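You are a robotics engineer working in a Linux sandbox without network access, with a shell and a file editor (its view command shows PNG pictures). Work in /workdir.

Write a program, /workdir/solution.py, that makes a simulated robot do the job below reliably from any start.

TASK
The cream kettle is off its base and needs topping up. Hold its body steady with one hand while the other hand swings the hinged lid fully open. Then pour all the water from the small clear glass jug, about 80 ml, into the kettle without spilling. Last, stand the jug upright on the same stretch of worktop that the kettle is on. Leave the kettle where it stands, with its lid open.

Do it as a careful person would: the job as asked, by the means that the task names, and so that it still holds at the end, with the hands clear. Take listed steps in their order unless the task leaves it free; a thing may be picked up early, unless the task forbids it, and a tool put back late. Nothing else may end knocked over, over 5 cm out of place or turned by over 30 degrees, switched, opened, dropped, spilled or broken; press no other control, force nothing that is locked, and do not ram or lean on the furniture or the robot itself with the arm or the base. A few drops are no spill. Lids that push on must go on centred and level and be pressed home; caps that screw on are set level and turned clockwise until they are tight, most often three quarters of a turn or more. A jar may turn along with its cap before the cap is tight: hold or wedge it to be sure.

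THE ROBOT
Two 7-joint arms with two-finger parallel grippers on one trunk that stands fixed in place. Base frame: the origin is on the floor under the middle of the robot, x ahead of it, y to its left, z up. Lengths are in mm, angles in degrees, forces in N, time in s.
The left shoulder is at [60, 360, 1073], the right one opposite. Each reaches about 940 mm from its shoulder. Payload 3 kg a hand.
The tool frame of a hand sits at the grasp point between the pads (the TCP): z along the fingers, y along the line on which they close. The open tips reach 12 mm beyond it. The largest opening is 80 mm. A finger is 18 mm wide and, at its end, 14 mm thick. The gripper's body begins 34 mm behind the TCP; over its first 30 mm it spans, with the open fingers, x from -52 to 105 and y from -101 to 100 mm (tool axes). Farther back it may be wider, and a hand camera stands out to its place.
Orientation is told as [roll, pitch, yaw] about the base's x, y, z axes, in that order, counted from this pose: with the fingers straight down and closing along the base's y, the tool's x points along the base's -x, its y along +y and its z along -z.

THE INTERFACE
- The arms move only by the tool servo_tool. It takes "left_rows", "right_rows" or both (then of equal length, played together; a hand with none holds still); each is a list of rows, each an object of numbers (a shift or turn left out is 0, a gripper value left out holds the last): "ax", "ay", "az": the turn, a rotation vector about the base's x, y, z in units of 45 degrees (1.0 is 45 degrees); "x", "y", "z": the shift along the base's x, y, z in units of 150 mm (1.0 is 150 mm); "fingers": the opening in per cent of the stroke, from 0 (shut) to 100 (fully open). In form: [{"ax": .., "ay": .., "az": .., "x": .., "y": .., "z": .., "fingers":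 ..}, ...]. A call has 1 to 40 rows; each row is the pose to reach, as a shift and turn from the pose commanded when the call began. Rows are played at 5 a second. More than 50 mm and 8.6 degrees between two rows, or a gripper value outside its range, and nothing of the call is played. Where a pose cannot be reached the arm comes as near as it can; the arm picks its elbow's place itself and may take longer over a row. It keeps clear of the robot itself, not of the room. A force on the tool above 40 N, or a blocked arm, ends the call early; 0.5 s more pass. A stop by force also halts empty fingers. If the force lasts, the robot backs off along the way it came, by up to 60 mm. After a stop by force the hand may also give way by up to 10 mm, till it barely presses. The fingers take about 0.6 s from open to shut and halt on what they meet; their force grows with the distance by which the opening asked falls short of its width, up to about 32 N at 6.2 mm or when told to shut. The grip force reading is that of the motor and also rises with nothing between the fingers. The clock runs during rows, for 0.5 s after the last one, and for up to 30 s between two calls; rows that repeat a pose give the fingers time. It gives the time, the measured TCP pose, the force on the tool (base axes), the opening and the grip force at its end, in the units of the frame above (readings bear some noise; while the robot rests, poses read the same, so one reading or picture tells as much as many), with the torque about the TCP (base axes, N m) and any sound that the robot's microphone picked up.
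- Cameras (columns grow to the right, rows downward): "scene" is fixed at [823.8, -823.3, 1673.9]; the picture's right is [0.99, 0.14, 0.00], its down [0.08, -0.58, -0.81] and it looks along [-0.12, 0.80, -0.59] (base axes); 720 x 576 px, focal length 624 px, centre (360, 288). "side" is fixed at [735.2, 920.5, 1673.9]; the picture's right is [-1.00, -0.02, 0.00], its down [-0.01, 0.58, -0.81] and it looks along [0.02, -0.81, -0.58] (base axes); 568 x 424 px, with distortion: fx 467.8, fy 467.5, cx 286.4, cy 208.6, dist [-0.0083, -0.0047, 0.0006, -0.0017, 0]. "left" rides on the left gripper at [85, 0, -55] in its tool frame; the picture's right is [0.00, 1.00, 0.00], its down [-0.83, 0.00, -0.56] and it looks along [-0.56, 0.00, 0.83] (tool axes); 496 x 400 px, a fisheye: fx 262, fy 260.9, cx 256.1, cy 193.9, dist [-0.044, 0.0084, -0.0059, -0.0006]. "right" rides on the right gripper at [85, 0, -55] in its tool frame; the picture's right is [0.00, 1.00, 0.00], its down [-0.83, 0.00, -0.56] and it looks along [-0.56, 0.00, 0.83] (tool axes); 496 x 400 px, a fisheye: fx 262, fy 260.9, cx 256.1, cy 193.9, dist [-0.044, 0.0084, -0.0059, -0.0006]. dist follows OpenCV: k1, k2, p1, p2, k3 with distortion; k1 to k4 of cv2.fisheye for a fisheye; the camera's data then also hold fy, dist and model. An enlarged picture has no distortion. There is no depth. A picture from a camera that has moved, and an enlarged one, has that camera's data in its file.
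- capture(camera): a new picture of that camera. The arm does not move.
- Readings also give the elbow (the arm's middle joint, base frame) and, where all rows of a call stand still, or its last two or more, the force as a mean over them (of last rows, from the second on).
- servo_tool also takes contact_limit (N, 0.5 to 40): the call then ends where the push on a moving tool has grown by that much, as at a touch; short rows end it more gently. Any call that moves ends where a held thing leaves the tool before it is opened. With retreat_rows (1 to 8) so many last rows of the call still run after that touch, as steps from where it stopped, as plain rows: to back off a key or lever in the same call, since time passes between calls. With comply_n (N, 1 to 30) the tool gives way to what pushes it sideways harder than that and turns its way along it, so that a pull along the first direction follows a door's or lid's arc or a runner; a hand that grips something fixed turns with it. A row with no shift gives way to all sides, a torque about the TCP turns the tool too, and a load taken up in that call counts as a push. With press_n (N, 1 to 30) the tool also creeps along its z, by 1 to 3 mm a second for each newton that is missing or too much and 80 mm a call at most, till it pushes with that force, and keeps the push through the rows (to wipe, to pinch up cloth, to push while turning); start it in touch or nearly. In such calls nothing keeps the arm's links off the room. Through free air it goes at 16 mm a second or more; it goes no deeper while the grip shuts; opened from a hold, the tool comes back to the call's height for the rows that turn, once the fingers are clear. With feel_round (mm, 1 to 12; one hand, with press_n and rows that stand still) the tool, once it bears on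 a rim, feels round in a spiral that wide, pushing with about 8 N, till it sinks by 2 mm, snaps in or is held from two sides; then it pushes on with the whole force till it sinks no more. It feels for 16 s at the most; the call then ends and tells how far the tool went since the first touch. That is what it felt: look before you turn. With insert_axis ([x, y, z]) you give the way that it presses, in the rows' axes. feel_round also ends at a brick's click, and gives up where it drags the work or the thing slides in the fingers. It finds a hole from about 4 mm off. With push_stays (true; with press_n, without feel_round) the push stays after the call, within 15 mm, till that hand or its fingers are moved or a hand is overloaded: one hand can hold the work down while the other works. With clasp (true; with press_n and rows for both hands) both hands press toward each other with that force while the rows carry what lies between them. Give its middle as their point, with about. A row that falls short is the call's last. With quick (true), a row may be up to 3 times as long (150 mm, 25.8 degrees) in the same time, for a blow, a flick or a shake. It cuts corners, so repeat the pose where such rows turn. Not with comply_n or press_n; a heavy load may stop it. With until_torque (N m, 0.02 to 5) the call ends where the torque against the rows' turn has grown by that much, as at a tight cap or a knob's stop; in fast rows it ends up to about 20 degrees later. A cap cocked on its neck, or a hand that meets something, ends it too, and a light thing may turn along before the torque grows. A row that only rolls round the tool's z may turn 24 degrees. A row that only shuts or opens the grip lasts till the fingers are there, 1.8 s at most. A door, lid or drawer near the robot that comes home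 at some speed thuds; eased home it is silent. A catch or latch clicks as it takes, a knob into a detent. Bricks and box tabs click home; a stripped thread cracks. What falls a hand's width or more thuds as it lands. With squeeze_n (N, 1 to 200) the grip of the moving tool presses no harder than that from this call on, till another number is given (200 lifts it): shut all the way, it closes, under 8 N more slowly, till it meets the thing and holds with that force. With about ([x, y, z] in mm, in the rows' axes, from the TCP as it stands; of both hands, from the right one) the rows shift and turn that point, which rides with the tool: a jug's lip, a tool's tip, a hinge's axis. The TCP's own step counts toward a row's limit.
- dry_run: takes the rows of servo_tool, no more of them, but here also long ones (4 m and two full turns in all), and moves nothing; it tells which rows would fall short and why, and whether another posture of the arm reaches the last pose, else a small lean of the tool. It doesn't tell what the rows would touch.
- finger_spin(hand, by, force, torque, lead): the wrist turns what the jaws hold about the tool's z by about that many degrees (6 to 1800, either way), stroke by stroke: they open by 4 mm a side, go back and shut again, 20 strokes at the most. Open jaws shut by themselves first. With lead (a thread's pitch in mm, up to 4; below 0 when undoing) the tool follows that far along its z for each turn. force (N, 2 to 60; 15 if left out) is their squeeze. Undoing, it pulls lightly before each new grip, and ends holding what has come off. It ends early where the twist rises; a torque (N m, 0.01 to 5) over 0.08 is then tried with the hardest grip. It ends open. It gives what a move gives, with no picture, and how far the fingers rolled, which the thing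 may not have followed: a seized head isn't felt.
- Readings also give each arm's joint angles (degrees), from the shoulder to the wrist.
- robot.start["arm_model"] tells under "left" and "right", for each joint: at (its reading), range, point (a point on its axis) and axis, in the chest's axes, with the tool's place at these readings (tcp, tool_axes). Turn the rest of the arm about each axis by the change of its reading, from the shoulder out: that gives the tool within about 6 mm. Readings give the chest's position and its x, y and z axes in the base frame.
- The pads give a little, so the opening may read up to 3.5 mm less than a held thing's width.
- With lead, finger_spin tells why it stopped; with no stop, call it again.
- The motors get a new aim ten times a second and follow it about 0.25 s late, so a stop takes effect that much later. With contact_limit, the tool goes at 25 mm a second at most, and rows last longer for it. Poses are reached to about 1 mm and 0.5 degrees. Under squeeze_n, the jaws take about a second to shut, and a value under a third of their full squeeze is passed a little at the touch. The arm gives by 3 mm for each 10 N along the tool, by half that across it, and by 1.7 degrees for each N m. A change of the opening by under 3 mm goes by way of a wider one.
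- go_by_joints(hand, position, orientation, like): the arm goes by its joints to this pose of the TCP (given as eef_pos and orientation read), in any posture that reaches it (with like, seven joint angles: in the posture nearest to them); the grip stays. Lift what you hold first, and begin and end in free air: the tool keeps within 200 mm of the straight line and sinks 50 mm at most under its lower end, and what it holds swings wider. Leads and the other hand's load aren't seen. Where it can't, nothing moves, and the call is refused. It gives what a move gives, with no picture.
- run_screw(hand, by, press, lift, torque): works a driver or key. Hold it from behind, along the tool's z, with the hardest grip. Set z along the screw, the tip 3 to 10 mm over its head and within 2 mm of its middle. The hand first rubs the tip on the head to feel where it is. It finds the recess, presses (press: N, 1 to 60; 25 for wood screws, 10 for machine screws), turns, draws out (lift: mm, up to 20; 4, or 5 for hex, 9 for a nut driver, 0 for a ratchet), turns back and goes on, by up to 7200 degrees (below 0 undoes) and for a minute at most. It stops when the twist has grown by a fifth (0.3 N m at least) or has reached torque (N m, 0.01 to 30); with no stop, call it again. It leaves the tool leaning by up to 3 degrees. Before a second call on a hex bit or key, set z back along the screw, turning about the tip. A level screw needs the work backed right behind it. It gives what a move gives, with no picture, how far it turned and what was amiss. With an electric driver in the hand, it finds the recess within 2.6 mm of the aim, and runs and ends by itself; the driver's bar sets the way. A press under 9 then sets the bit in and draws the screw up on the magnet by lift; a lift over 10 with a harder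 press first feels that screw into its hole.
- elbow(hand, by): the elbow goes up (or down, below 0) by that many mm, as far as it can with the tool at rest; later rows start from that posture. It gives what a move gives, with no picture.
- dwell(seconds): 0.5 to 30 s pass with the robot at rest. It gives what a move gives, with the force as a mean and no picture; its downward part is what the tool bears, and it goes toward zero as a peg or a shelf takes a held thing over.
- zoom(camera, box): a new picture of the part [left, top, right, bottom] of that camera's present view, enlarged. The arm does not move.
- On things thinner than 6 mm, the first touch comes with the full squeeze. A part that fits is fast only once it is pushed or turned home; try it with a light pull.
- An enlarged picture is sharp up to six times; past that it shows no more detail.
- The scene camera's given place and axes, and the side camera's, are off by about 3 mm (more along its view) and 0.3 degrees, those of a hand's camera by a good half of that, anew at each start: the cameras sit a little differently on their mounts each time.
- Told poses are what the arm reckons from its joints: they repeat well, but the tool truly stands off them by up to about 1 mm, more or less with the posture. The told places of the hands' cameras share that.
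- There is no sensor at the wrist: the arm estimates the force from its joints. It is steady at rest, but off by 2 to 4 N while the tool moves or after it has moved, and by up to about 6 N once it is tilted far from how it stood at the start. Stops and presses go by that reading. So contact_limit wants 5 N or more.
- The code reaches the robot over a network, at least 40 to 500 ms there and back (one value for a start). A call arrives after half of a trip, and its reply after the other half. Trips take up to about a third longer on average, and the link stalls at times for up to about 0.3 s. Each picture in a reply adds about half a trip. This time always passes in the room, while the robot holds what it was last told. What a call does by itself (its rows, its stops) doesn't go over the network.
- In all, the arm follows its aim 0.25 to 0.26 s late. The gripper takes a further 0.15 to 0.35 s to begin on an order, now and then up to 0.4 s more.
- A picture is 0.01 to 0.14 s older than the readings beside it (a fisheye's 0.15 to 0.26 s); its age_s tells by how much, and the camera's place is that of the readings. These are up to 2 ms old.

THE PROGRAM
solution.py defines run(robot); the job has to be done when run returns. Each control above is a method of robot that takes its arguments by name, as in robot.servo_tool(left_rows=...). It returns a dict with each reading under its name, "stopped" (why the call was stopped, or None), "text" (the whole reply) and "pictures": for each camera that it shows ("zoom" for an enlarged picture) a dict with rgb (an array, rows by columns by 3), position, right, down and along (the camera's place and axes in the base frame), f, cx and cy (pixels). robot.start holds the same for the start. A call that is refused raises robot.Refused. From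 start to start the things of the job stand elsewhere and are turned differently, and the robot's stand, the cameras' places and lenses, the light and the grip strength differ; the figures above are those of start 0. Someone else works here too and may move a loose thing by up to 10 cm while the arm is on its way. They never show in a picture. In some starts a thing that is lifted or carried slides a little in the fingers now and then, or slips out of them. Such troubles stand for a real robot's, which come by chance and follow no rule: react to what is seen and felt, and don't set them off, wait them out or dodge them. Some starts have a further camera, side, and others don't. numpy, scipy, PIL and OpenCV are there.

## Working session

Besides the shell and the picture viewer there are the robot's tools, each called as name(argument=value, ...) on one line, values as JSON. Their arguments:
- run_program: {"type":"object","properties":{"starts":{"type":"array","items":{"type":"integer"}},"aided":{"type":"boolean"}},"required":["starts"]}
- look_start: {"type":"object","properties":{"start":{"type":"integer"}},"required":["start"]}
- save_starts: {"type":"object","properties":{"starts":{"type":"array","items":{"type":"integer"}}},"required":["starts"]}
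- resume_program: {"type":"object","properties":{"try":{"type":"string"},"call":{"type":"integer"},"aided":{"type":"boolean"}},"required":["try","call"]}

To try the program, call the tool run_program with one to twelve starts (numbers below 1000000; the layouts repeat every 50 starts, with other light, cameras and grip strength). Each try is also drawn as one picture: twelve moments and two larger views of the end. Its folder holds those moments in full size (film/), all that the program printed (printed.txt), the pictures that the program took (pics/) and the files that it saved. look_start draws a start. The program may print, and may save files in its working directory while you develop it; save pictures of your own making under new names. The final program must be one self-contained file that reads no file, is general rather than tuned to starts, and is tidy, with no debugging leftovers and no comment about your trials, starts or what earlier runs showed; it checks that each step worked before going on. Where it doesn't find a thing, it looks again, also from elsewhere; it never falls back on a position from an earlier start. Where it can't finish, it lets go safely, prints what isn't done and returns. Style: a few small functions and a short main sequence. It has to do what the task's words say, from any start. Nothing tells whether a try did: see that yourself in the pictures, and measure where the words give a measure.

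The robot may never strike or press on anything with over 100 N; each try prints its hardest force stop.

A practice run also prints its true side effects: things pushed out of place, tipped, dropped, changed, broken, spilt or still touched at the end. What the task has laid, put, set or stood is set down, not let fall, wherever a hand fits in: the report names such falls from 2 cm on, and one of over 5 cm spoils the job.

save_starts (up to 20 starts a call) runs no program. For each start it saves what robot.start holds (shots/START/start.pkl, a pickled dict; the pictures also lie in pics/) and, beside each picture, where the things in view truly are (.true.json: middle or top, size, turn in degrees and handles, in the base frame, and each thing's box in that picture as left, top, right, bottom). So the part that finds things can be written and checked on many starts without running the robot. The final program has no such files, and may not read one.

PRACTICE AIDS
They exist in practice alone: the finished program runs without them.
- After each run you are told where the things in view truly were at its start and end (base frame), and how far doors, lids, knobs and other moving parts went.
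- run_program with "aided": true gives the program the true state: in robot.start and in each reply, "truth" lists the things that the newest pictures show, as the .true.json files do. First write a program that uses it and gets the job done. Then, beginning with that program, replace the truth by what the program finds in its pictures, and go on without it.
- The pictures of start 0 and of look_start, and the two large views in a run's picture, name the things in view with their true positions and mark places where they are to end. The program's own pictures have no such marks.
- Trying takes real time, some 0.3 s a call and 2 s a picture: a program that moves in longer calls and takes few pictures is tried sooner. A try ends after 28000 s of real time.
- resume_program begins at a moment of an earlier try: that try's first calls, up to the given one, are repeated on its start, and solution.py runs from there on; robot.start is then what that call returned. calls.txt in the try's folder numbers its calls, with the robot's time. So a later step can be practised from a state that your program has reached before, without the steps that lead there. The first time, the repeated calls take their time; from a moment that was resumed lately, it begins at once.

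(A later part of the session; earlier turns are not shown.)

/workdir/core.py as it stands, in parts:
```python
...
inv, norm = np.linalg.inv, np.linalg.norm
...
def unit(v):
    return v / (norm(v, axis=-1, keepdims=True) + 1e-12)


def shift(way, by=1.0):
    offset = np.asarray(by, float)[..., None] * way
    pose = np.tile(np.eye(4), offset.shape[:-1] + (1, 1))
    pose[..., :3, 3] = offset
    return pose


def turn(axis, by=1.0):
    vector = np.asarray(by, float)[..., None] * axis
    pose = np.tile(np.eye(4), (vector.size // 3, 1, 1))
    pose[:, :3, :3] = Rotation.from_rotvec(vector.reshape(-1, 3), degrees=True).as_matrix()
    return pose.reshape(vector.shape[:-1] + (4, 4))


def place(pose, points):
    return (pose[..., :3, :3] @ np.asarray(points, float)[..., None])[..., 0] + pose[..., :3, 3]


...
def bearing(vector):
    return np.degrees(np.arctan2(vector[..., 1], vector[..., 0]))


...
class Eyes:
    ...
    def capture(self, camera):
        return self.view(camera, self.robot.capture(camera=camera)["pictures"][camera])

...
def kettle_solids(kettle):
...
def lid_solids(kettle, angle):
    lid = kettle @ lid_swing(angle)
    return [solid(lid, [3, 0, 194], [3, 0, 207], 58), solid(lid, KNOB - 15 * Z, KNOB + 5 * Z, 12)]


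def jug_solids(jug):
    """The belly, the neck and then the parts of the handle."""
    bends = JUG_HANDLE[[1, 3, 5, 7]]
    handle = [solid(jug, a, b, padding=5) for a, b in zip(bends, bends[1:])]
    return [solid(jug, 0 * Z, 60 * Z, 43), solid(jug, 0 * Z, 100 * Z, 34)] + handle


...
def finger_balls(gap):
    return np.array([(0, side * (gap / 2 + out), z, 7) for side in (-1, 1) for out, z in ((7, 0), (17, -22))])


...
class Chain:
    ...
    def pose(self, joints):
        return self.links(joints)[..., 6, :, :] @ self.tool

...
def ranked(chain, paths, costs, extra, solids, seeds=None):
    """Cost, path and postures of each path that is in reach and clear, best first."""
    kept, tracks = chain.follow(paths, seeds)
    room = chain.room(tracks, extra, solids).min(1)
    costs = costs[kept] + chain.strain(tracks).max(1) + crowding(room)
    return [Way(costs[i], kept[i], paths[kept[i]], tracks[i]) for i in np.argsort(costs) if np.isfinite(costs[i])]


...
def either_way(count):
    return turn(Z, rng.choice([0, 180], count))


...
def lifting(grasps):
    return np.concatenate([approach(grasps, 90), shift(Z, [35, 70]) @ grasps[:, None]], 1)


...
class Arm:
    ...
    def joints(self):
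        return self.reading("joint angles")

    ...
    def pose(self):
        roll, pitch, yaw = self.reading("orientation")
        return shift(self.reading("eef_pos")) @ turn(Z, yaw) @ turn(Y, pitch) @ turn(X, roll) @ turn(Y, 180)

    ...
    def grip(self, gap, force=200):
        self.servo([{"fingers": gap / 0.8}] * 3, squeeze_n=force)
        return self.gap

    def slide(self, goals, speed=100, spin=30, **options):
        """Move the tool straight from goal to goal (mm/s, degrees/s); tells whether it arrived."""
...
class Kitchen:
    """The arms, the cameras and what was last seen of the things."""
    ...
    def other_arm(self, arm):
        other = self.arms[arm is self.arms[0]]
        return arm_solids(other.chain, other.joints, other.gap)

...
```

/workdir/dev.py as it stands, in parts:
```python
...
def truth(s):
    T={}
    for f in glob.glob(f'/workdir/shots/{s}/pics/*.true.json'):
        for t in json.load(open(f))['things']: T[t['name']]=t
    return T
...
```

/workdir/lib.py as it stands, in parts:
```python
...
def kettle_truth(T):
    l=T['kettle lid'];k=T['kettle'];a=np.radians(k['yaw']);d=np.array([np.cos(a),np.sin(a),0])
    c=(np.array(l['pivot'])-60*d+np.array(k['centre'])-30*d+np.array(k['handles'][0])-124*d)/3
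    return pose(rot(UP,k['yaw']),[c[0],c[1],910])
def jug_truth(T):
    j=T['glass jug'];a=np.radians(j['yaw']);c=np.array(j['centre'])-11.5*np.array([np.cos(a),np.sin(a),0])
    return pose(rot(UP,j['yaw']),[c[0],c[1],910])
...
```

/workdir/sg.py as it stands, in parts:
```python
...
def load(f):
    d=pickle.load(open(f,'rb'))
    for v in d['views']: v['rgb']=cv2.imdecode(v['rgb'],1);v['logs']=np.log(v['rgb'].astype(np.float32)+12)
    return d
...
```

View /workdir/v/a.png

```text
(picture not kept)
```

```bash
cd /workdir && cat > exp.py <<'E'
import sys,time,pickle; sys.path.insert(0,'/workdir')
from core import *
import core,dev,feas
from types import SimpleNamespace as NS
np.set_printoptions(suppress=True,precision=1,linewidth=150)
class Lab:
    def __init__(s,robot,n):
        st=pickle.load(open(f'/workdir/shots/{n}/start.pkl','rb'));now=dict(robot.start);robot.start.update(st)
        s.r=robot;s.k=k=Kitchen(robot);s.R=k.arms[0].readings;s.R.update({a:b for a,b in now.items() if a!='pictures'})
        if 'left_eef_pos' not in now: s.R.update(robot.dwell(seconds=0.5))
        k.worktop,k.fixtures,K,J=pickle.load(open(f'/tmp/fix{n%50}.pkl','rb'));T=dev.truth(n)
        k.kettle,k.jug=NS(pose=dev.kettle_truth(T)),NS(pose=dev.jug_truth(T))
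    def jug(s,a):
        return {t['name']:t for t in s.r.capture(camera=a.side)['truth']}.get('glass jug')
    def look(s,a,tag):
        j=s.jug(a);R=s.R
        print(tag,R['t'],'gap',a.gap,'F',R[a.side+'_force'],j and place(inv(a.pose),j['centre']),j and (j['tilt'],j['yaw'],j['centre']),R['stopped'] or '');return j
E
cat > solution.py <<'E'
import sys; sys.path.insert(0,'/workdir')
from exp import *
def run(robot):
    L=Lab(robot,2);a=L.k.arms[0];L.look(a,'start')
    for i in range(4):
        a.slide(a.pose@shift(Z,3),10);L.look(a,'push')
    a.slide(shift(Z,3.5)@a.pose,10)
    a.grip(0);j=L.look(a,'grip');print('waist in tool',place(inv(a.pose)@dev.jug_truth({'glass jug':j}),79*Z),a.pose[:3,3])
    a.slide(shift(Z,70)@a.pose,45);L.look(a,'lift')
    for i in range(14):
        if a.gap<30: break
        a.slide(shift(Z,100*(-1)**i)@a.pose,100);L.look(a,i)
E
```

```text
(no output)
```

resume_program(try="014_start2", call=50, aided=true)

```text
start 2: the program ran to its end; ended at 181 s after 42 calls; force stops 0; side effects: jug is still touched; picture: runs/017_start2/film.png
truly, at the start (base frame, mm): kettle middle [606.0, 12.0, 1008.0], turned 35.0 degrees; kettle lid middle [582.0, -4.0, 1109.0], turned to -0.0 degrees (shut 0.0, open 82.0); glass jug middle [632.0, 352.0, 960.0], turned 3.0 degrees; right sink unit worktop top [788.0, 27.0, 910.0], turned -90.0 degrees
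truly, at the end (base frame, mm): kettle middle [606.0, 13.0, 1008.0], turned 35.0 degrees; kettle lid middle [623.0, 26.0, 1166.0], turned to 81.8 degrees (shut 0.0, open 82.0); glass jug middle [635.0, 352.0, 1016.0], turned 4.0 degrees; right sink unit worktop top [788.0, 27.0, 910.0], turned -90.0 degrees; lid middle [958.0, 249.0, 1017.0], turned -90.0 degrees; tea tin middle [958.0, 249.0, 966.0], turned -90.0 degrees; mug middle [998.0, 369.0, 957.0], turned 0.0 degrees; kettle switch middle [681.0, -52.0, 932.0], turned to 0.0 degrees (shut 0.0, open 14.0)
truly, parts that move: kettle lid turns from 0 (shut) to 82 (open) degrees: -0 at the start, -0 to 81.8 on the way, 81.8 at the end; kettle switch turns from 0 (shut) to 14 (open) degrees: -0 at the start, -0 to -0 on the way, 0 at the end; sink unit cupboard drawer slides from 0 (shut) to 475 (open) mm: 0 at the start, 0 to 0 on the way, 0 at the end
start 129.6 gap 79.8 F [-0.6, 1.5, 3.3] [-26.9   8.6  19. ] (0, 3.0, [632.0, 352.0, 960.0]) 
push 131.8 gap 79.8 F [-0.7, 0.6, 1.9] [-26.4   7.8  15.7] (0, 3.0, [632.0, 352.0, 960.0]) 
push 133.7 gap 79.8 F [-1.3, -0.3, 1.7] [-26.3   8.1  13.1] (1, 3.0, [632.0, 352.0, 960.0]) 
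push 135.5 gap 79.8 F [-1.8, 0.2, 1.4] [-26.5   7.5  12. ] (2, 4.0, [633.0, 353.0, 960.0]) 
push 137.4 gap 79.8 F [-2.4, 0.2, 1.6] [-24.8   8.5  10.6] (4, 4.0, [635.0, 354.0, 961.0]) 
grip 141.2 gap 62.7 F [-0.2, 2.2, 0.6] [-28.5   8.   11.3] (4, 4.0, [635.0, 354.0, 961.0]) 
waist in tool [-2.9  1.5 -3.6] [625.8 356.9 991.2]
lift 144.8 gap 61.6 F [0.2, 1.0, -2.3] [-31.8   8.4  10.3] (6, 4.0, [634.0, 353.0, 1028.0]) 
0 147.8 gap 64.7 F [0.7, 1.5, -0.7] [-43.9   9.6  11.2] (8, 4.0, [634.0, 351.0, 1116.0]) 
1 150.3 gap 64.7 F [-0.6, 0.3, 0.9] [-43.9   8.6  11.3] (9, 4.0, [633.0, 352.0, 1015.0]) 
2 152.8 gap 65.0 F [-2.4, 0.8, -2.1] [-43.8   9.4  11.4] (8, 4.0, [634.0, 352.0, 1116.0]) 
3 155.3 gap 65.0 F [-1.0, -0.7, 1.4] [-43.9   8.6  11. ] (9, 4.0, [633.0, 352.0, 1016.0]) 
4 157.8 gap 65.0 F [0.4, 0.8, -2.3] [-43.9   8.1  11.1] (8, 4.0, [633.0, 352.0, 1116.0]) 
5 160.3 gap 65.0 F [-0.8, 0.8, 0.8] [-43.6   8.8  11. ] (9, 4.0, [633.0, 352.0, 1016.0]) 
6 162.8 gap 65.0 F [0.6, 1.2, -1.6] [-43.9   8.8  11.6] (8, 4.0, [634.0, 352.0, 1116.0]) 
7 165.3 gap 65.0 F [0.1, 2.3, 1.2] [-44.    8.9  11.2] (9, 4.0, [633.0, 352.0, 1016.0]) 
8 167.8 gap 65.0 F [-2.8, 1.9, -0.5] [-43.5   9.3  11.3] (8, 4.0, [634.0, 351.0, 1116.0]) 
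9 170.3 gap 65.0 F [-2.0, 1.2, -0.3] [-44.3   9.9  12.5] (7, 4.0, [635.0, 352.0, 1015.0]) 
10 172.8 gap 65.0 F [-1.3, 1.5, 0.6] [-43.6   9.5  12.6] (7, 4.0, [635.0, 352.0, 1116.0]) 
11 175.3 gap 65.0 F [0.3, 2.9, 3.1] [-43.4  10.   12.5] (7, 4.0, [635.0, 352.0, 1016.0]) 
12 177.8 gap 65.0 F [1.0, 1.5, -1.6] [-43.5  10.   12.7] (7, 4.0, [635.0, 352.0, 1116.0]) 
13 180.3 gap 65.0 F [-2.5, 1.7, 1.4] [-44.3   9.9  13.2] (7, 4.0, [635.0, 352.0, 1015.0])
```

```bash
cd /workdir && cat > solution.py <<'E'
import sys; sys.path.insert(0,'/workdir')
from exp import *
def run(robot):
    L=Lab(robot,0);a=L.k.arms[0];L.look(a,'start')
    a.slide(a.pose@shift(Z,3.5),10);L.look(a,'push')
    a.grip(0);j=L.look(a,'grip');print('waist in tool',place(inv(a.pose)@dev.jug_truth({'glass jug':j}),79*Z),a.pose[:3,3])
    a.slide(shift(Z,70)@a.pose,45);L.look(a,'lift')
    for i in range(8):
        if a.gap<30: break
        a.slide(shift(Z,100*(-1)**i)@a.pose,100);L.look(a,i)
E
```

```text
(no output)
```

resume_program(try="014_start0", call=54, aided=true)

```text
start 0: the program ran to its end; ended at 141 s after 7 calls; force stops 0; side effects: none; picture: runs/018_start0/film.png
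truly, at the start (base frame, mm): kettle middle [692.0, 60.0, 1008.0], turned -87.0 degrees; kettle lid middle [691.0, 88.0, 1109.0], turned to -0.0 degrees (shut 0.0, open 82.0); glass jug middle [756.0, 386.0, 960.0], turned 95.0 degrees; right sink unit worktop top [838.0, 27.0, 910.0], turned -90.0 degrees
truly, at the end (base frame, mm): kettle middle [692.0, 60.0, 1008.0], turned -87.0 degrees; kettle lid middle [694.0, 38.0, 1166.0], turned to 81.9 degrees (shut 0.0, open 82.0); glass jug middle [762.0, 384.0, 960.0], turned 96.0 degrees; right sink unit worktop top [838.0, 27.0, 910.0], turned -90.0 degrees; lid middle [1008.0, 265.0, 1017.0], turned -90.0 degrees; tea tin middle [1008.0, 265.0, 966.0], turned -90.0 degrees; mug middle [1048.0, 385.0, 957.0], turned 0.0 degrees; kettle switch middle [597.0, 31.0, 932.0], turned to 0.0 degrees (shut 0.0, open 14.0); tap spout middle [1000.0, 700.0, 1182.0], turned to 0.0 degrees (shut 0.0, open 60.0); tap lever middle [1078.0, 640.0, 982.0], turned to 0.0 degrees (shut 0.0, open 40.0)
truly, parts that move: kettle lid turns from 0 (shut) to 82 (open) degrees: -0 at the start, -0 to 82 on the way, 81.9 at the end; kettle switch turns from 0 (shut) to 14 (open) degrees: -0 at the start, -0 to -0 on the way, 0 at the end; sink unit cupboard drawer slides from 0 (shut) to 475 (open) mm: 0 at the start, 0 to 0 on the way, 0 at the end; tap spout turns from 0 (shut) to 60 (open) degrees: 0 at the start, 0 to 0 on the way, 0 at the end; tap lever turns from 0 (shut) to 40 (open) degrees: 0 at the start, 0 to 0 on the way, 0 at the end
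start 132.5 gap 80.0 F [0.0, 1.9, 1.4] [30.2 -2.3 12.2] (0, 95.0, [756.0, 386.0, 960.0]) 
push 134.4 gap 80.0 F [-0.4, 2.5, 4.3] [29.8 -2.   9.8] (0, 95.0, [756.0, 385.0, 960.0]) 
grip 137.1 gap 62.8 F [-1.0, 1.8, 6.0] [30.8 -1.8 11.1] (0, 95.0, [756.0, 384.0, 960.0]) 
waist in tool [0.3 0.6 5.1] [756.9 376.7 992. ]
lift 140.7 gap 0.0 F [-0.1, 1.3, 1.0] [88.9  4.4 47.3] (0, 96.0, [762.0, 384.0, 960.0]) stopped in row 8 (left hand): the held thing left the tool; the commanded pose is now the measured one
```

```bash
cd /workdir && for r in 005_start0 006_start0 007_start0 008_start8 009_start8 010_start2 010_start14 012_start0 012_start4; do echo "== $r $(wc -l < runs/$r/calls.txt)"; cut -c1-170 runs/$r/printed.txt | tail -12; done
```

```text
== 005_start0 52
80 t 48.3 left [694.3, 17.9, 1189.5] F [1.3, 3.8, 6.8] M [-0.14, 0.31, 0.08] gap 23.2 15.5 q [22.2, 38.7, 12.4, 45.0, -8.0, 96.7, -56.1]  
   lid 82.0 [692.0, 59.0, 1008.0]
83 t 50.0 left [694.6, 15.5, 1189.5] F [1.5, 6.4, 8.1] M [0.04, 0.05, 0.03] gap 23.2 16.0 q [22.6, 39.2, 12.4, 44.2, -8.2, 97.1, -55.8]  
   lid 82.0 [692.0, 58.0, 1008.0]
86 t 51.7 left [694.9, 12.6, 1189.5] F [1.4, 7.6, 9.9] M [-0.02, 0.0, 0.05] gap 23.2 16.0 q [23.0, 40.2, 12.3, 42.5, -8.4, 97.7, -55.5]  
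   lid 82.0 [692.0, 57.0, 1009.0]
89 t 53.3 left [695.0, 9.2, 1189.1] F [1.0, 9.1, 11.2] M [-0.1, 0.12, 0.02] gap 23.2 15.6 q [23.5, 41.4, 12.2, 40.5, -8.6, 98.5, -55.3]  
   lid 82.0 [692.0, 56.0, 1009.0]
   lid 82.0 [692.0, 56.0, 1009.0]
   lid 81.8 [692.0, 60.0, 1008.0]
   lid 81.8 [692.0, 60.0, 1008.0]
   lid 81.8 [692.0, 60.0, 1008.0]
== 006_start0 18
  File "solution.py", line 21, in run
    b.joints('right',G@pose(p=[0,0,-120]))
    ~~~~~~~~^^^^^^^^^^^^^^^^^^^^^^^^^^^^^^
  File "/workdir/lib.py", line 93, in joints
    s.s=s.r.go_by_joints(hand=h,position=T[:3,3].tolist(),orientation=rpy(T),**kw);s.cmd[h]=T if not s.s['stopped'] else read_pose(s.s,h)
        ~~~~~~~~~~~~~~~~^^^^^^^^^^^^^^^^^^^^^^^^^^^^^^^^^^^^^^^^^^^^^^^^^^^^^^^^^^
    return self._answer()
           ~~~~~~~~~~~~^^
Refused: it found no way there; nothing moved
== 007_start0 51
['heard: click']
    let go lid -0.0 [692.0, 60.0, 1008.0] -87.0 [1.4, 0.0, 0.8]
    69 lid 69.5 [692.0, 59.0, 1008.0] -87.0 [1.9, 1.5, 4.5]
['heard: click']
    let go lid -0.0 [692.0, 60.0, 1008.0] -87.0 [-0.7, 0.6, 0.9]
    74 lid 75.3 [692.0, 59.0, 1008.0] -87.0 [2.7, 0.5, 4.0]
[]
    let go lid 75.5 [692.0, 60.0, 1008.0] -87.0 [0.7, -0.5, 1.6]
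    78 lid 77.8 [692.0, 60.0, 1008.0] -87.0 [0.1, -0.7, 1.8]
[]
    let go lid 81.9 [692.0, 60.0, 1008.0] -87.0 [0.7, -0.5, 2.0]
    later lid 81.8 [692.0, 60.0, 1008.0] -87.0 [0.6, -0.2, 3.0]
== 008_start8 117
  shut ([-0.0, 0.0], 0.0, -43.0, 0, 'F', [2.0, -0.0, 1.0], 0.0)
   [-5, 0, 0] ([-0.0, 0.0], 0.0, -43.0, 0, 'F', [4.0, 0.0, -0.0], 0.0)
   [0, 0, 5] ([-0.0, 0.0], 0.0, -43.0, 0, 'F', [2.0, -1.0, -1.0], 0.0)
   [0, 0, 0] ([-0.0, 0.0], 0.0, -43.0, 0, 'F', [3.0, -0.0, 1.0], 0.0)
  free ([-0.0, 0.0], 0.0, -43.0, 0, 'F', [3.0, 1.0, 0.0], 36.0)
 t 113.5 right [600.4, -200.4, 1211.3] F [-0.4, -0.4, 0.0] M [0.04, -0.15, 0.06] gap 80.0 0.2 q [-27.4, 21.4, 41.3, 77.7, 20.1, 108.1, -119.7]  
40 every row is in reach
35 every row is in reach
30 every row is in reach
25 every row is in reach
20 every row is in reach
15 every row is in reach
== 009_start8 90
right_orientation: [0.0, 0.0, 0.0]
right_force: [-0.2, -0.2, -0.2]
right_wrist_torque: [0.03, -0.05, -0.2]
right_finger_gap: 80.0
right_finger_force: 0.0
right_joint angles: [2.7, -14.1, -0.1, 82.6, 0.0, 111.5, 2.6]
right_elbow: [63.0, -360.0, 1400.0]
left joints allow a turn about the tool's z of: [290.0, -40.0]
chest position: [0.1, 0.0, 1073.0]
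chest axes: [[1.0, 0.0, 0.0], [0.0, 1.0, 0.0], [0.0, 0.0, 1.0]]
['stopped', 'text', 't', 'left_eef_pos', 'left_orientation', 'left_force', 'left_wrist_torque', 'left_finger_gap', 'left_finger_force', 'left_joint angles', 'left_elbow',
[480.8, -88.1, 1121.4] [-67.4, 0.0, 47.2]
== 010_start2 49
        ^^^^^^^^^^^^^^^^^^^^^^^^^^^^^^^^^^^^^^^^^^^^^^^^^^^^^^^^^^^^^^^^^^^^^^^^^^^
        like=joints.tolist()))
        ^^^^^^^^^^^^^^^^^^^^^
  File "/workdir/tracer.py", line 7, in call
    try: o=getattr(s.r,name)(**k)
           ~~~~~~~~~~~~~~~~~^^^^^
    return self._answer()
           ~~~~~~~~~~~~^^
Refused: it found no way there; nothing moved
== 010_start14 28
  File "<frozen runpy>", line 88, in _run_code
  File "solution.py", line 22, in run
    go(L,pour.joints[0],82,g);L.slide(pour.path[:8],60,20);print('call',robot.n)
    ~~^^^^^^^^^^^^^^^^^^^^^^^
  File "solution.py", line 14, in go
    r=route(a.chain,a.joints,q,finger_balls(80) if grasp is None else jug_balls(grasp),S,grasp);print('route',len(r));a.swing(r)
                                                                                                                      ~~~~~~~^^^
  File "/workdir/core.py", line 453, in swing
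    raise Trouble(f"the {self.side} arm was stopped: {self.readings['stopped']}")
core.Trouble: the left arm was stopped: stopped (left hand): the held thing left the tool; the commanded pose is now the measured one
== 012_start0 2
Setback: there is no free way for the arm.
Setback: there is no free way for the arm.
Setback: there is no free way for the arm.
Setback: there is no free way for the arm.
Setback: there is no free way for the arm.
Setback: there is no free way for the arm.
Setback: there is no free way for the arm.
Setback: there is no free way for the arm.
Setback: there is no free way for the arm.
Setback: there is no free way for the arm.
Setback: there is no free way for the arm.
Not done: opening the lid, pouring the water, standing the jug down.
== 012_start4 2
Setback: there is no free way for the arm.
Setback: there is no free way for the arm.
Setback: there is no free way for the arm.
Setback: there is no free way for the arm.
Setback: there is no free way for the arm.
Setback: there is no free way for the arm.
Setback: there is no free way for the arm.
Setback: there is no free way for the arm.
Setback: there is no free way for the arm.
Setback: there is no free way for the arm.
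Setback: there is no free way for the arm.
Not done: opening the lid, pouring the water, standing the jug down.
```

```bash
cd /workdir && cat >> exp.py <<'E'
def picks(L,a,pitch,height=80,palm=37,azs=None):
    k=L.k;n=400;az=rng.uniform(-140,140,n) if azs is None else rng.uniform(*azs,n)
    short=max(34*np.cos(np.radians(pitch))+(100-height)*np.sin(np.radians(pitch))-palm,0)
    g=shift(Z,height)@turn(Z,az)@turn(Y,90+pitch)@either_way(n)@shift(Z,-short)
    S=k.fixtures+k.other_arm(a)+kettle_solids(k.kettle.pose)+lid_solids(k.kettle.pose,81)+jug_solids(k.jug.pose)[2:]
    return ranked(a.chain,k.jug.pose@lifting(g),0*az,finger_balls(72),S)
def trial(L,pitch,height=80,close=0,moves=2,speed=45,**o):
    k=L.k;k.lid_open=True
    P=sorted([(w.cost,i,w) for i,a in enumerate(k.arms) for w in picks(L,a,pitch,height,**o)[:1]],key=lambda p:p[0])
    if not P: print('no pick',pitch);return True
    a,w=k.arms[P[0][1]],P[0][2];g=inv(k.jug.pose)@w.path[3]
    k.go(a,w.joints[0]);a.grip(80);a.slide(w.path[:4],60);out=[a.grip(close)]
    def st():
        j=L.jug(a);J=a.pose@inv(g);d=j['centre']-place(J,[11.5,0,50]);f=unit(a.pose[:3,2]*[1,1,0])
        return f"[gap {a.gap} fwd {d@f:.0f} up {d[2]:.0f} tilt {j['tilt']}]"
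    out.append(st());ok=a.slide(w.path[4:],speed) and a.gap>59.5;out.append(st())
    for i in range(moves):
        if ok: ok=a.slide(shift(Z,100*(-1)**i)@a.pose,100) and a.gap>59.5;out.append(st())
    if ok: a.slide(shift(Z,20)@w.path[3],50);a.slide(w.path[3],15,contact_limit=8)
    print(f'p{pitch} h{height} c{close} az{bearing(g[:,2]):.0f} cam{"+-"[int(g[2,0]<0)]}',*out,'HELD' if ok else 'LOST',flush=True)
    if not ok: return False
    a.grip(80);a.slide(a.pose@shift(Z,-90));k.jug.pose=dev.jug_truth({'glass jug':L.jug(a)});k.go(a,a.chain.rest)
    return True
E
cat > solution.py <<'E'
import sys; sys.path.insert(0,'/workdir')
from exp import *
def run(robot):
    L=Lab(robot,0)
    for p in (8,15,75,62,48,32):
        if not trial(L,p,close=55): break
E
```

```text
(no output)
```

resume_program(try="014_start0", call=46, aided=true)

```text
start 0: the program ran to its end; ended at 226 s after 67 calls; force stops 0; side effects: jug was dropped, not set down; something was spilt; picture: runs/019_start0/film.png
truly, at the start (base frame, mm): kettle middle [692.0, 60.0, 1008.0], turned -87.0 degrees; kettle lid middle [691.0, 88.0, 1109.0], turned to -0.0 degrees (shut 0.0, open 82.0); glass jug middle [756.0, 386.0, 960.0], turned 95.0 degrees; right sink unit worktop top [838.0, 27.0, 910.0], turned -90.0 degrees
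truly, at the end (base frame, mm): kettle middle [692.0, 60.0, 1008.0], turned -87.0 degrees; kettle lid middle [694.0, 38.0, 1166.0], turned to 81.9 degrees (shut 0.0, open 82.0); glass jug middle [734.0, 392.0, 960.0], turned 89.0 degrees; right sink unit worktop top [838.0, 27.0, 910.0], turned -90.0 degrees; lid middle [1008.0, 265.0, 1017.0], turned -90.0 degrees; tea tin middle [1008.0, 265.0, 966.0], turned -90.0 degrees; mug middle [1048.0, 385.0, 957.0], turned 0.0 degrees; tap spout middle [1000.0, 700.0, 1182.0], turned to 0.0 degrees (shut 0.0, open 60.0); kettle switch middle [597.0, 31.0, 932.0], turned to 0.0 degrees (shut 0.0, open 14.0)
truly, parts that move: kettle lid turns from 0 (shut) to 82 (open) degrees: -0 at the start, -0 to 82 on the way, 81.9 at the end; kettle switch turns from 0 (shut) to 14 (open) degrees: -0 at the start, -0 to -0 on the way, 0 at the end; sink unit cupboard drawer slides from 0 (shut) to 475 (open) mm: 0 at the start, 0 to 0 on the way, 0 at the end; tap lever turns from 0 (shut) to 40 (open) degrees: 0 at the start, 0 to 0 on the way, 0 at the end; tap spout turns from 0 (shut) to 60 (open) degrees: 0 at the start, 0 to 0 on the way, 0 at the end
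p8 h80 c55 az-58 cam+ 61.6 [gap 61.6 fwd 1 up -1 tilt 0] [gap 64.8 fwd -4 up -16 tilt 6] [gap 64.8 fwd -3 up -15 tilt 6] [gap 64.8 fwd -3 up -15 tilt 7] HELD
p15 h80 c55 az-54 cam+ 62.4 [gap 62.4 fwd 1 up -1 tilt 0] [gap 62.4 fwd 1 up -1 tilt 0] [gap 62.4 fwd 0 up -1 tilt 0] [gap 62.4 fwd 1 up -1 tilt 0] HELD
p75 h80 c55 az-4 cam+ 62.8 [gap 62.8 fwd 1 up -3 tilt 1] [gap 62.4 fwd 2 up -2 tilt 3] [gap 62.4 fwd 2 up -2 tilt 3] [gap 62.4 fwd 2 up -2 tilt 3] HELD
p62 h80 c55 az-14 cam+ 63.2 [gap 63.2 fwd 0 up -3 tilt 0] [gap 62.8 fwd 1 up -4 tilt 1] [gap 55.2 fwd 2 up -167 tilt 0] LOST
```

```bash
cd /workdir && python - <<'E'
s=open('exp.py').read()
s=s.replace("def picks(L,a,pitch,height=80,palm=37,azs=None):","def picks(L,a,pitch,height=80,palm=37,azs=None,kind='waist'):")
s=s.replace("    S=k.fixtures+k.other_arm(a)","""    if kind=='rim': g=turn(Z,az+180)@shift(np.array([31,0,height]))@turn(X,90+pitch)@turn(Z,90)@either_way(n)
    if kind=='handle': g=shift(np.array([55,0,height]))@turn(Z,180)@turn(Y,90+pitch)@either_way(n)
    S=k.fixtures+k.other_arm(a)""").replace("+jug_solids(k.jug.pose)[2:]\n","+jug_solids(k.jug.pose)[2:]*(kind=='waist')\n")
s=s.replace("a.grip(80);a.slide(w.path[:4],60);out=[a.grip(close)]","op=80 if o.get('kind','waist')=='waist' else 30;a.grip(op);a.slide(w.path[:4],60);out=[o.get('kind',''),a.grip(close)];least=59.5 if op==80 else 0.7")
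s=s.replace("a.gap>59.5","a.gap>least").replace("    a.grip(80);a.slide(a.pose@shift(Z,-90))","    a.grip(op);a.slide(a.pose@shift(Z,-90))")
open('exp.py','w').write(s)
E
cat > solution.py <<'E'
import sys,os; sys.path.insert(0,'/workdir')
from exp import *
def run(robot):
    n=int(open('/tmp/count').read());open('/tmp/count','w').write(str(n+1))
    L=Lab(robot,0)
    for i in range(5):
        if not trial(L,*[(80,78),(25,64)][n],kind=['rim','handle'][n]): break
E
echo 0 > /tmp/count; chmod 666 /tmp/count
```

```text
(no output)
```

resume_program(try="014_start0", call=46, aided=true)

```text
start 0: the program ran to its end; ended at 129 s after 8 calls; force stops 0; side effects: jug was dropped, not set down; picture: runs/020_start0/film.png
truly, at the start (base frame, mm): kettle middle [692.0, 60.0, 1008.0], turned -87.0 degrees; kettle lid middle [691.0, 88.0, 1109.0], turned to -0.0 degrees (shut 0.0, open 82.0); glass jug middle [756.0, 386.0, 960.0], turned 95.0 degrees; right sink unit worktop top [838.0, 27.0, 910.0], turned -90.0 degrees
truly, at the end (base frame, mm): kettle middle [692.0, 60.0, 1008.0], turned -87.0 degrees; kettle lid middle [694.0, 38.0, 1166.0], turned to 81.9 degrees (shut 0.0, open 82.0); glass jug middle [747.0, 358.0, 960.0], turned 92.0 degrees; right sink unit worktop top [838.0, 27.0, 910.0], turned -90.0 degrees; lid middle [1008.0, 265.0, 1017.0], turned -90.0 degrees; tea tin middle [1008.0, 265.0, 966.0], turned -90.0 degrees; mug middle [1048.0, 385.0, 957.0], turned 0.0 degrees; kettle switch middle [597.0, 31.0, 932.0], turned to 0.0 degrees (shut 0.0, open 14.0); tap spout middle [1000.0, 700.0, 1182.0], turned to 0.0 degrees (shut 0.0, open 60.0)
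truly, parts that move: kettle lid turns from 0 (shut) to 82 (open) degrees: -0 at the start, -0 to 81.9 on the way, 81.9 at the end; kettle switch turns from 0 (shut) to 14 (open) degrees: 0 at the start, 0 to 0 on the way, 0 at the end; tap lever turns from 0 (shut) to 40 (open) degrees: 0 at the start, 0 to 0 on the way, 0 at the end; sink unit cupboard drawer slides from 0 (shut) to 475 (open) mm: 0 at the start, 0 to 0 on the way, 0 at the end; tap spout turns from 0 (shut) to 60 (open) degrees: 0 at the start, 0 to 0 on the way, 0 at the end
p80 h78 c0 az14 cam+ rim 6.8 [gap 6.8 fwd 1 up 3 tilt 7] [gap 0.0 fwd -24 up -71 tilt 0] LOST
```

resume_program(try="014_start0", call=46, aided=true)

```text
start 0: the program ran to its end; ended at 192 s after 46 calls; force stops 0; side effects: none; picture: runs/021_start0/film.png
truly, at the start (base frame, mm): kettle middle [692.0, 60.0, 1008.0], turned -87.0 degrees; kettle lid middle [691.0, 88.0, 1109.0], turned to -0.0 degrees (shut 0.0, open 82.0); glass jug middle [756.0, 386.0, 960.0], turned 95.0 degrees; right sink unit worktop top [838.0, 27.0, 910.0], turned -90.0 degrees
truly, at the end (base frame, mm): kettle middle [692.0, 60.0, 1008.0], turned -87.0 degrees; kettle lid middle [694.0, 38.0, 1166.0], turned to 81.9 degrees (shut 0.0, open 82.0); glass jug middle [755.0, 412.0, 960.0], turned 87.0 degrees; right sink unit worktop top [838.0, 27.0, 910.0], turned -90.0 degrees; mug middle [1048.0, 385.0, 957.0], turned 0.0 degrees; lid middle [1008.0, 265.0, 1017.0], turned -90.0 degrees; tea tin middle [1008.0, 265.0, 966.0], turned -90.0 degrees; tap spout middle [1000.0, 700.0, 1182.0], turned to 0.0 degrees (shut 0.0, open 60.0); tap lever middle [1078.0, 640.0, 982.0], turned to 0.0 degrees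 (shut 0.0, open 40.0); kettle switch middle [597.0, 31.0, 932.0], turned to 0.0 degrees (shut 0.0, open 14.0)
truly, parts that move: kettle lid turns from 0 (shut) to 82 (open) degrees: -0 at the start, -0 to 81.9 on the way, 81.9 at the end; tap lever turns from 0 (shut) to 40 (open) degrees: 0 at the start, 0 to 0 on the way, 0 at the end; tap spout turns from 0 (shut) to 60 (open) degrees: 0 at the start, 0 to 0 on the way, 0 at the end; kettle switch turns from 0 (shut) to 14 (open) degrees: 0 at the start, 0 to 0 on the way, 0 at the end
p25 h64 c0 az180 cam+ handle 8.4 [gap 8.4 fwd -0 up 0 tilt 0] [gap 8.4 fwd 0 up 0 tilt 0] [gap 8.4 fwd -0 up 0 tilt 0] [gap 8.4 fwd 0 up 0 tilt 0] HELD
p25 h64 c0 az180 cam+ handle 8.4 [gap 8.4 fwd 0 up -0 tilt 0] [gap 8.4 fwd 0 up -0 tilt 0] [gap 8.4 fwd 0 up -1 tilt 0] [gap 8.4 fwd 1 up -0 tilt 1] HELD
p25 h64 c0 az180 cam+ handle 8.4 [gap 8.4 fwd -0 up 0 tilt 0] [gap 0.0 fwd -26 up -70 tilt 0] LOST
```

```bash
cd /workdir && ls /tmp/fix*.pkl | wc -l && cat > exp2.py <<'E'
import sys; sys.path.insert(0,'/workdir')
from exp import *
class Lab2(Lab):
    def __init__(s,robot):
        T={t['name']:t for t in robot.start['truth']};K=dev.kettle_truth(T)
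        n=min(range(30),key=lambda n:norm(pickle.load(open(f'/tmp/fix{n}.pkl','rb'))[2][:3]*[50,50,50,1]-K[:3]*[50,50,50,1]))
        s.r=robot;s.k=k=Kitchen(robot);s.R=k.arms[0].readings
        k.worktop,k.fixtures,_,_=pickle.load(open(f'/tmp/fix{n}.pkl','rb'))
        k.kettle,k.jug=NS(pose=K),NS(pose=dev.jug_truth(T))
        for a in k.arms: k.go(a,a.chain.rest)
    def jug(s,a):
        for c in (a.side,'scene','left','right'):
            j={t['name']:t for t in s.r.capture(camera=c)['truth']}.get('glass jug')
            if j: return j
def cycle(L,kind,pitches,height,close,**o):
    k=L.k
    for pitch in pitches:
        P=sorted([(w.cost,i,w) for i,a in enumerate(k.arms) for w in picks(L,a,pitch,height,kind=kind,**o)[:1]],key=lambda p:p[0])
        if P: break
    else: print(kind,pitches,'no pick');return True
    a,w=k.arms[P[0][1]],P[0][2];g=inv(k.jug.pose)@w.path[3];op=80 if kind=='waist' else 40;least=58 if op==80 else 2
    def st(J=None):
        L.j=j=L.jug(a);J=a.pose@inv(g) if J is None else J;d=j['centre']-place(J,[11.5,0,50]);f=unit(a.pose[:3,2]*[1,1,0]);L.d=norm(d)
        return f"[{a.gap} f{d@f:.0f} u{d[2]:.0f} t{j['tilt']}]"
    k.go(a,w.joints[0]);a.grip(op);s=st(k.jug.pose)
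    if L.d>4:
        print('MOVED',round(L.d));k.jug.pose=dev.jug_truth({'glass jug':L.j});k.go(a,a.chain.rest);return cycle(L,kind,pitches,height,close,**o)
    a.slide(w.path[:4],60);a.grip(close);out=[st()];ok=True
    for goal,v in((w.path[5],45),(shift(Z,200)@w.path[5],100),(shift(Z,25)@w.path[3],100)):
        if ok:
            a.slide(goal,v);ok=a.gap>least
            if not ok: out.append(f"LOST at {a.pose[2,3]-w.path[3][2,3]:.0f} {L.R.get('heard','')}")
            out.append(st())
    if ok: a.slide(w.path[3],15,contact_limit=8)
    print(f'{kind[0].upper()}{pitch}',*out,flush=True)
    if L.j['tilt']>60: return False
    a.grip(op);a.slide(a.pose@shift(Z,-90));j=L.jug(a);k.jug.pose=dev.jug_truth({'glass jug':j});k.go(a,a.chain.rest)
    return j['tilt']<10
E
cat > solution.py <<'E'
import sys,os; sys.path.insert(0,'/workdir')
from exp2 import *
def run(robot):
    L=Lab2(robot)
    try:
        for c in [('waist',(10,18),81,54),('handle',(25,40,55),64,0),('waist',(45,),79,54)]*2:
            if not cycle(L,*c): break
    except Trouble as e: print(e)
E
```

```text
30
```

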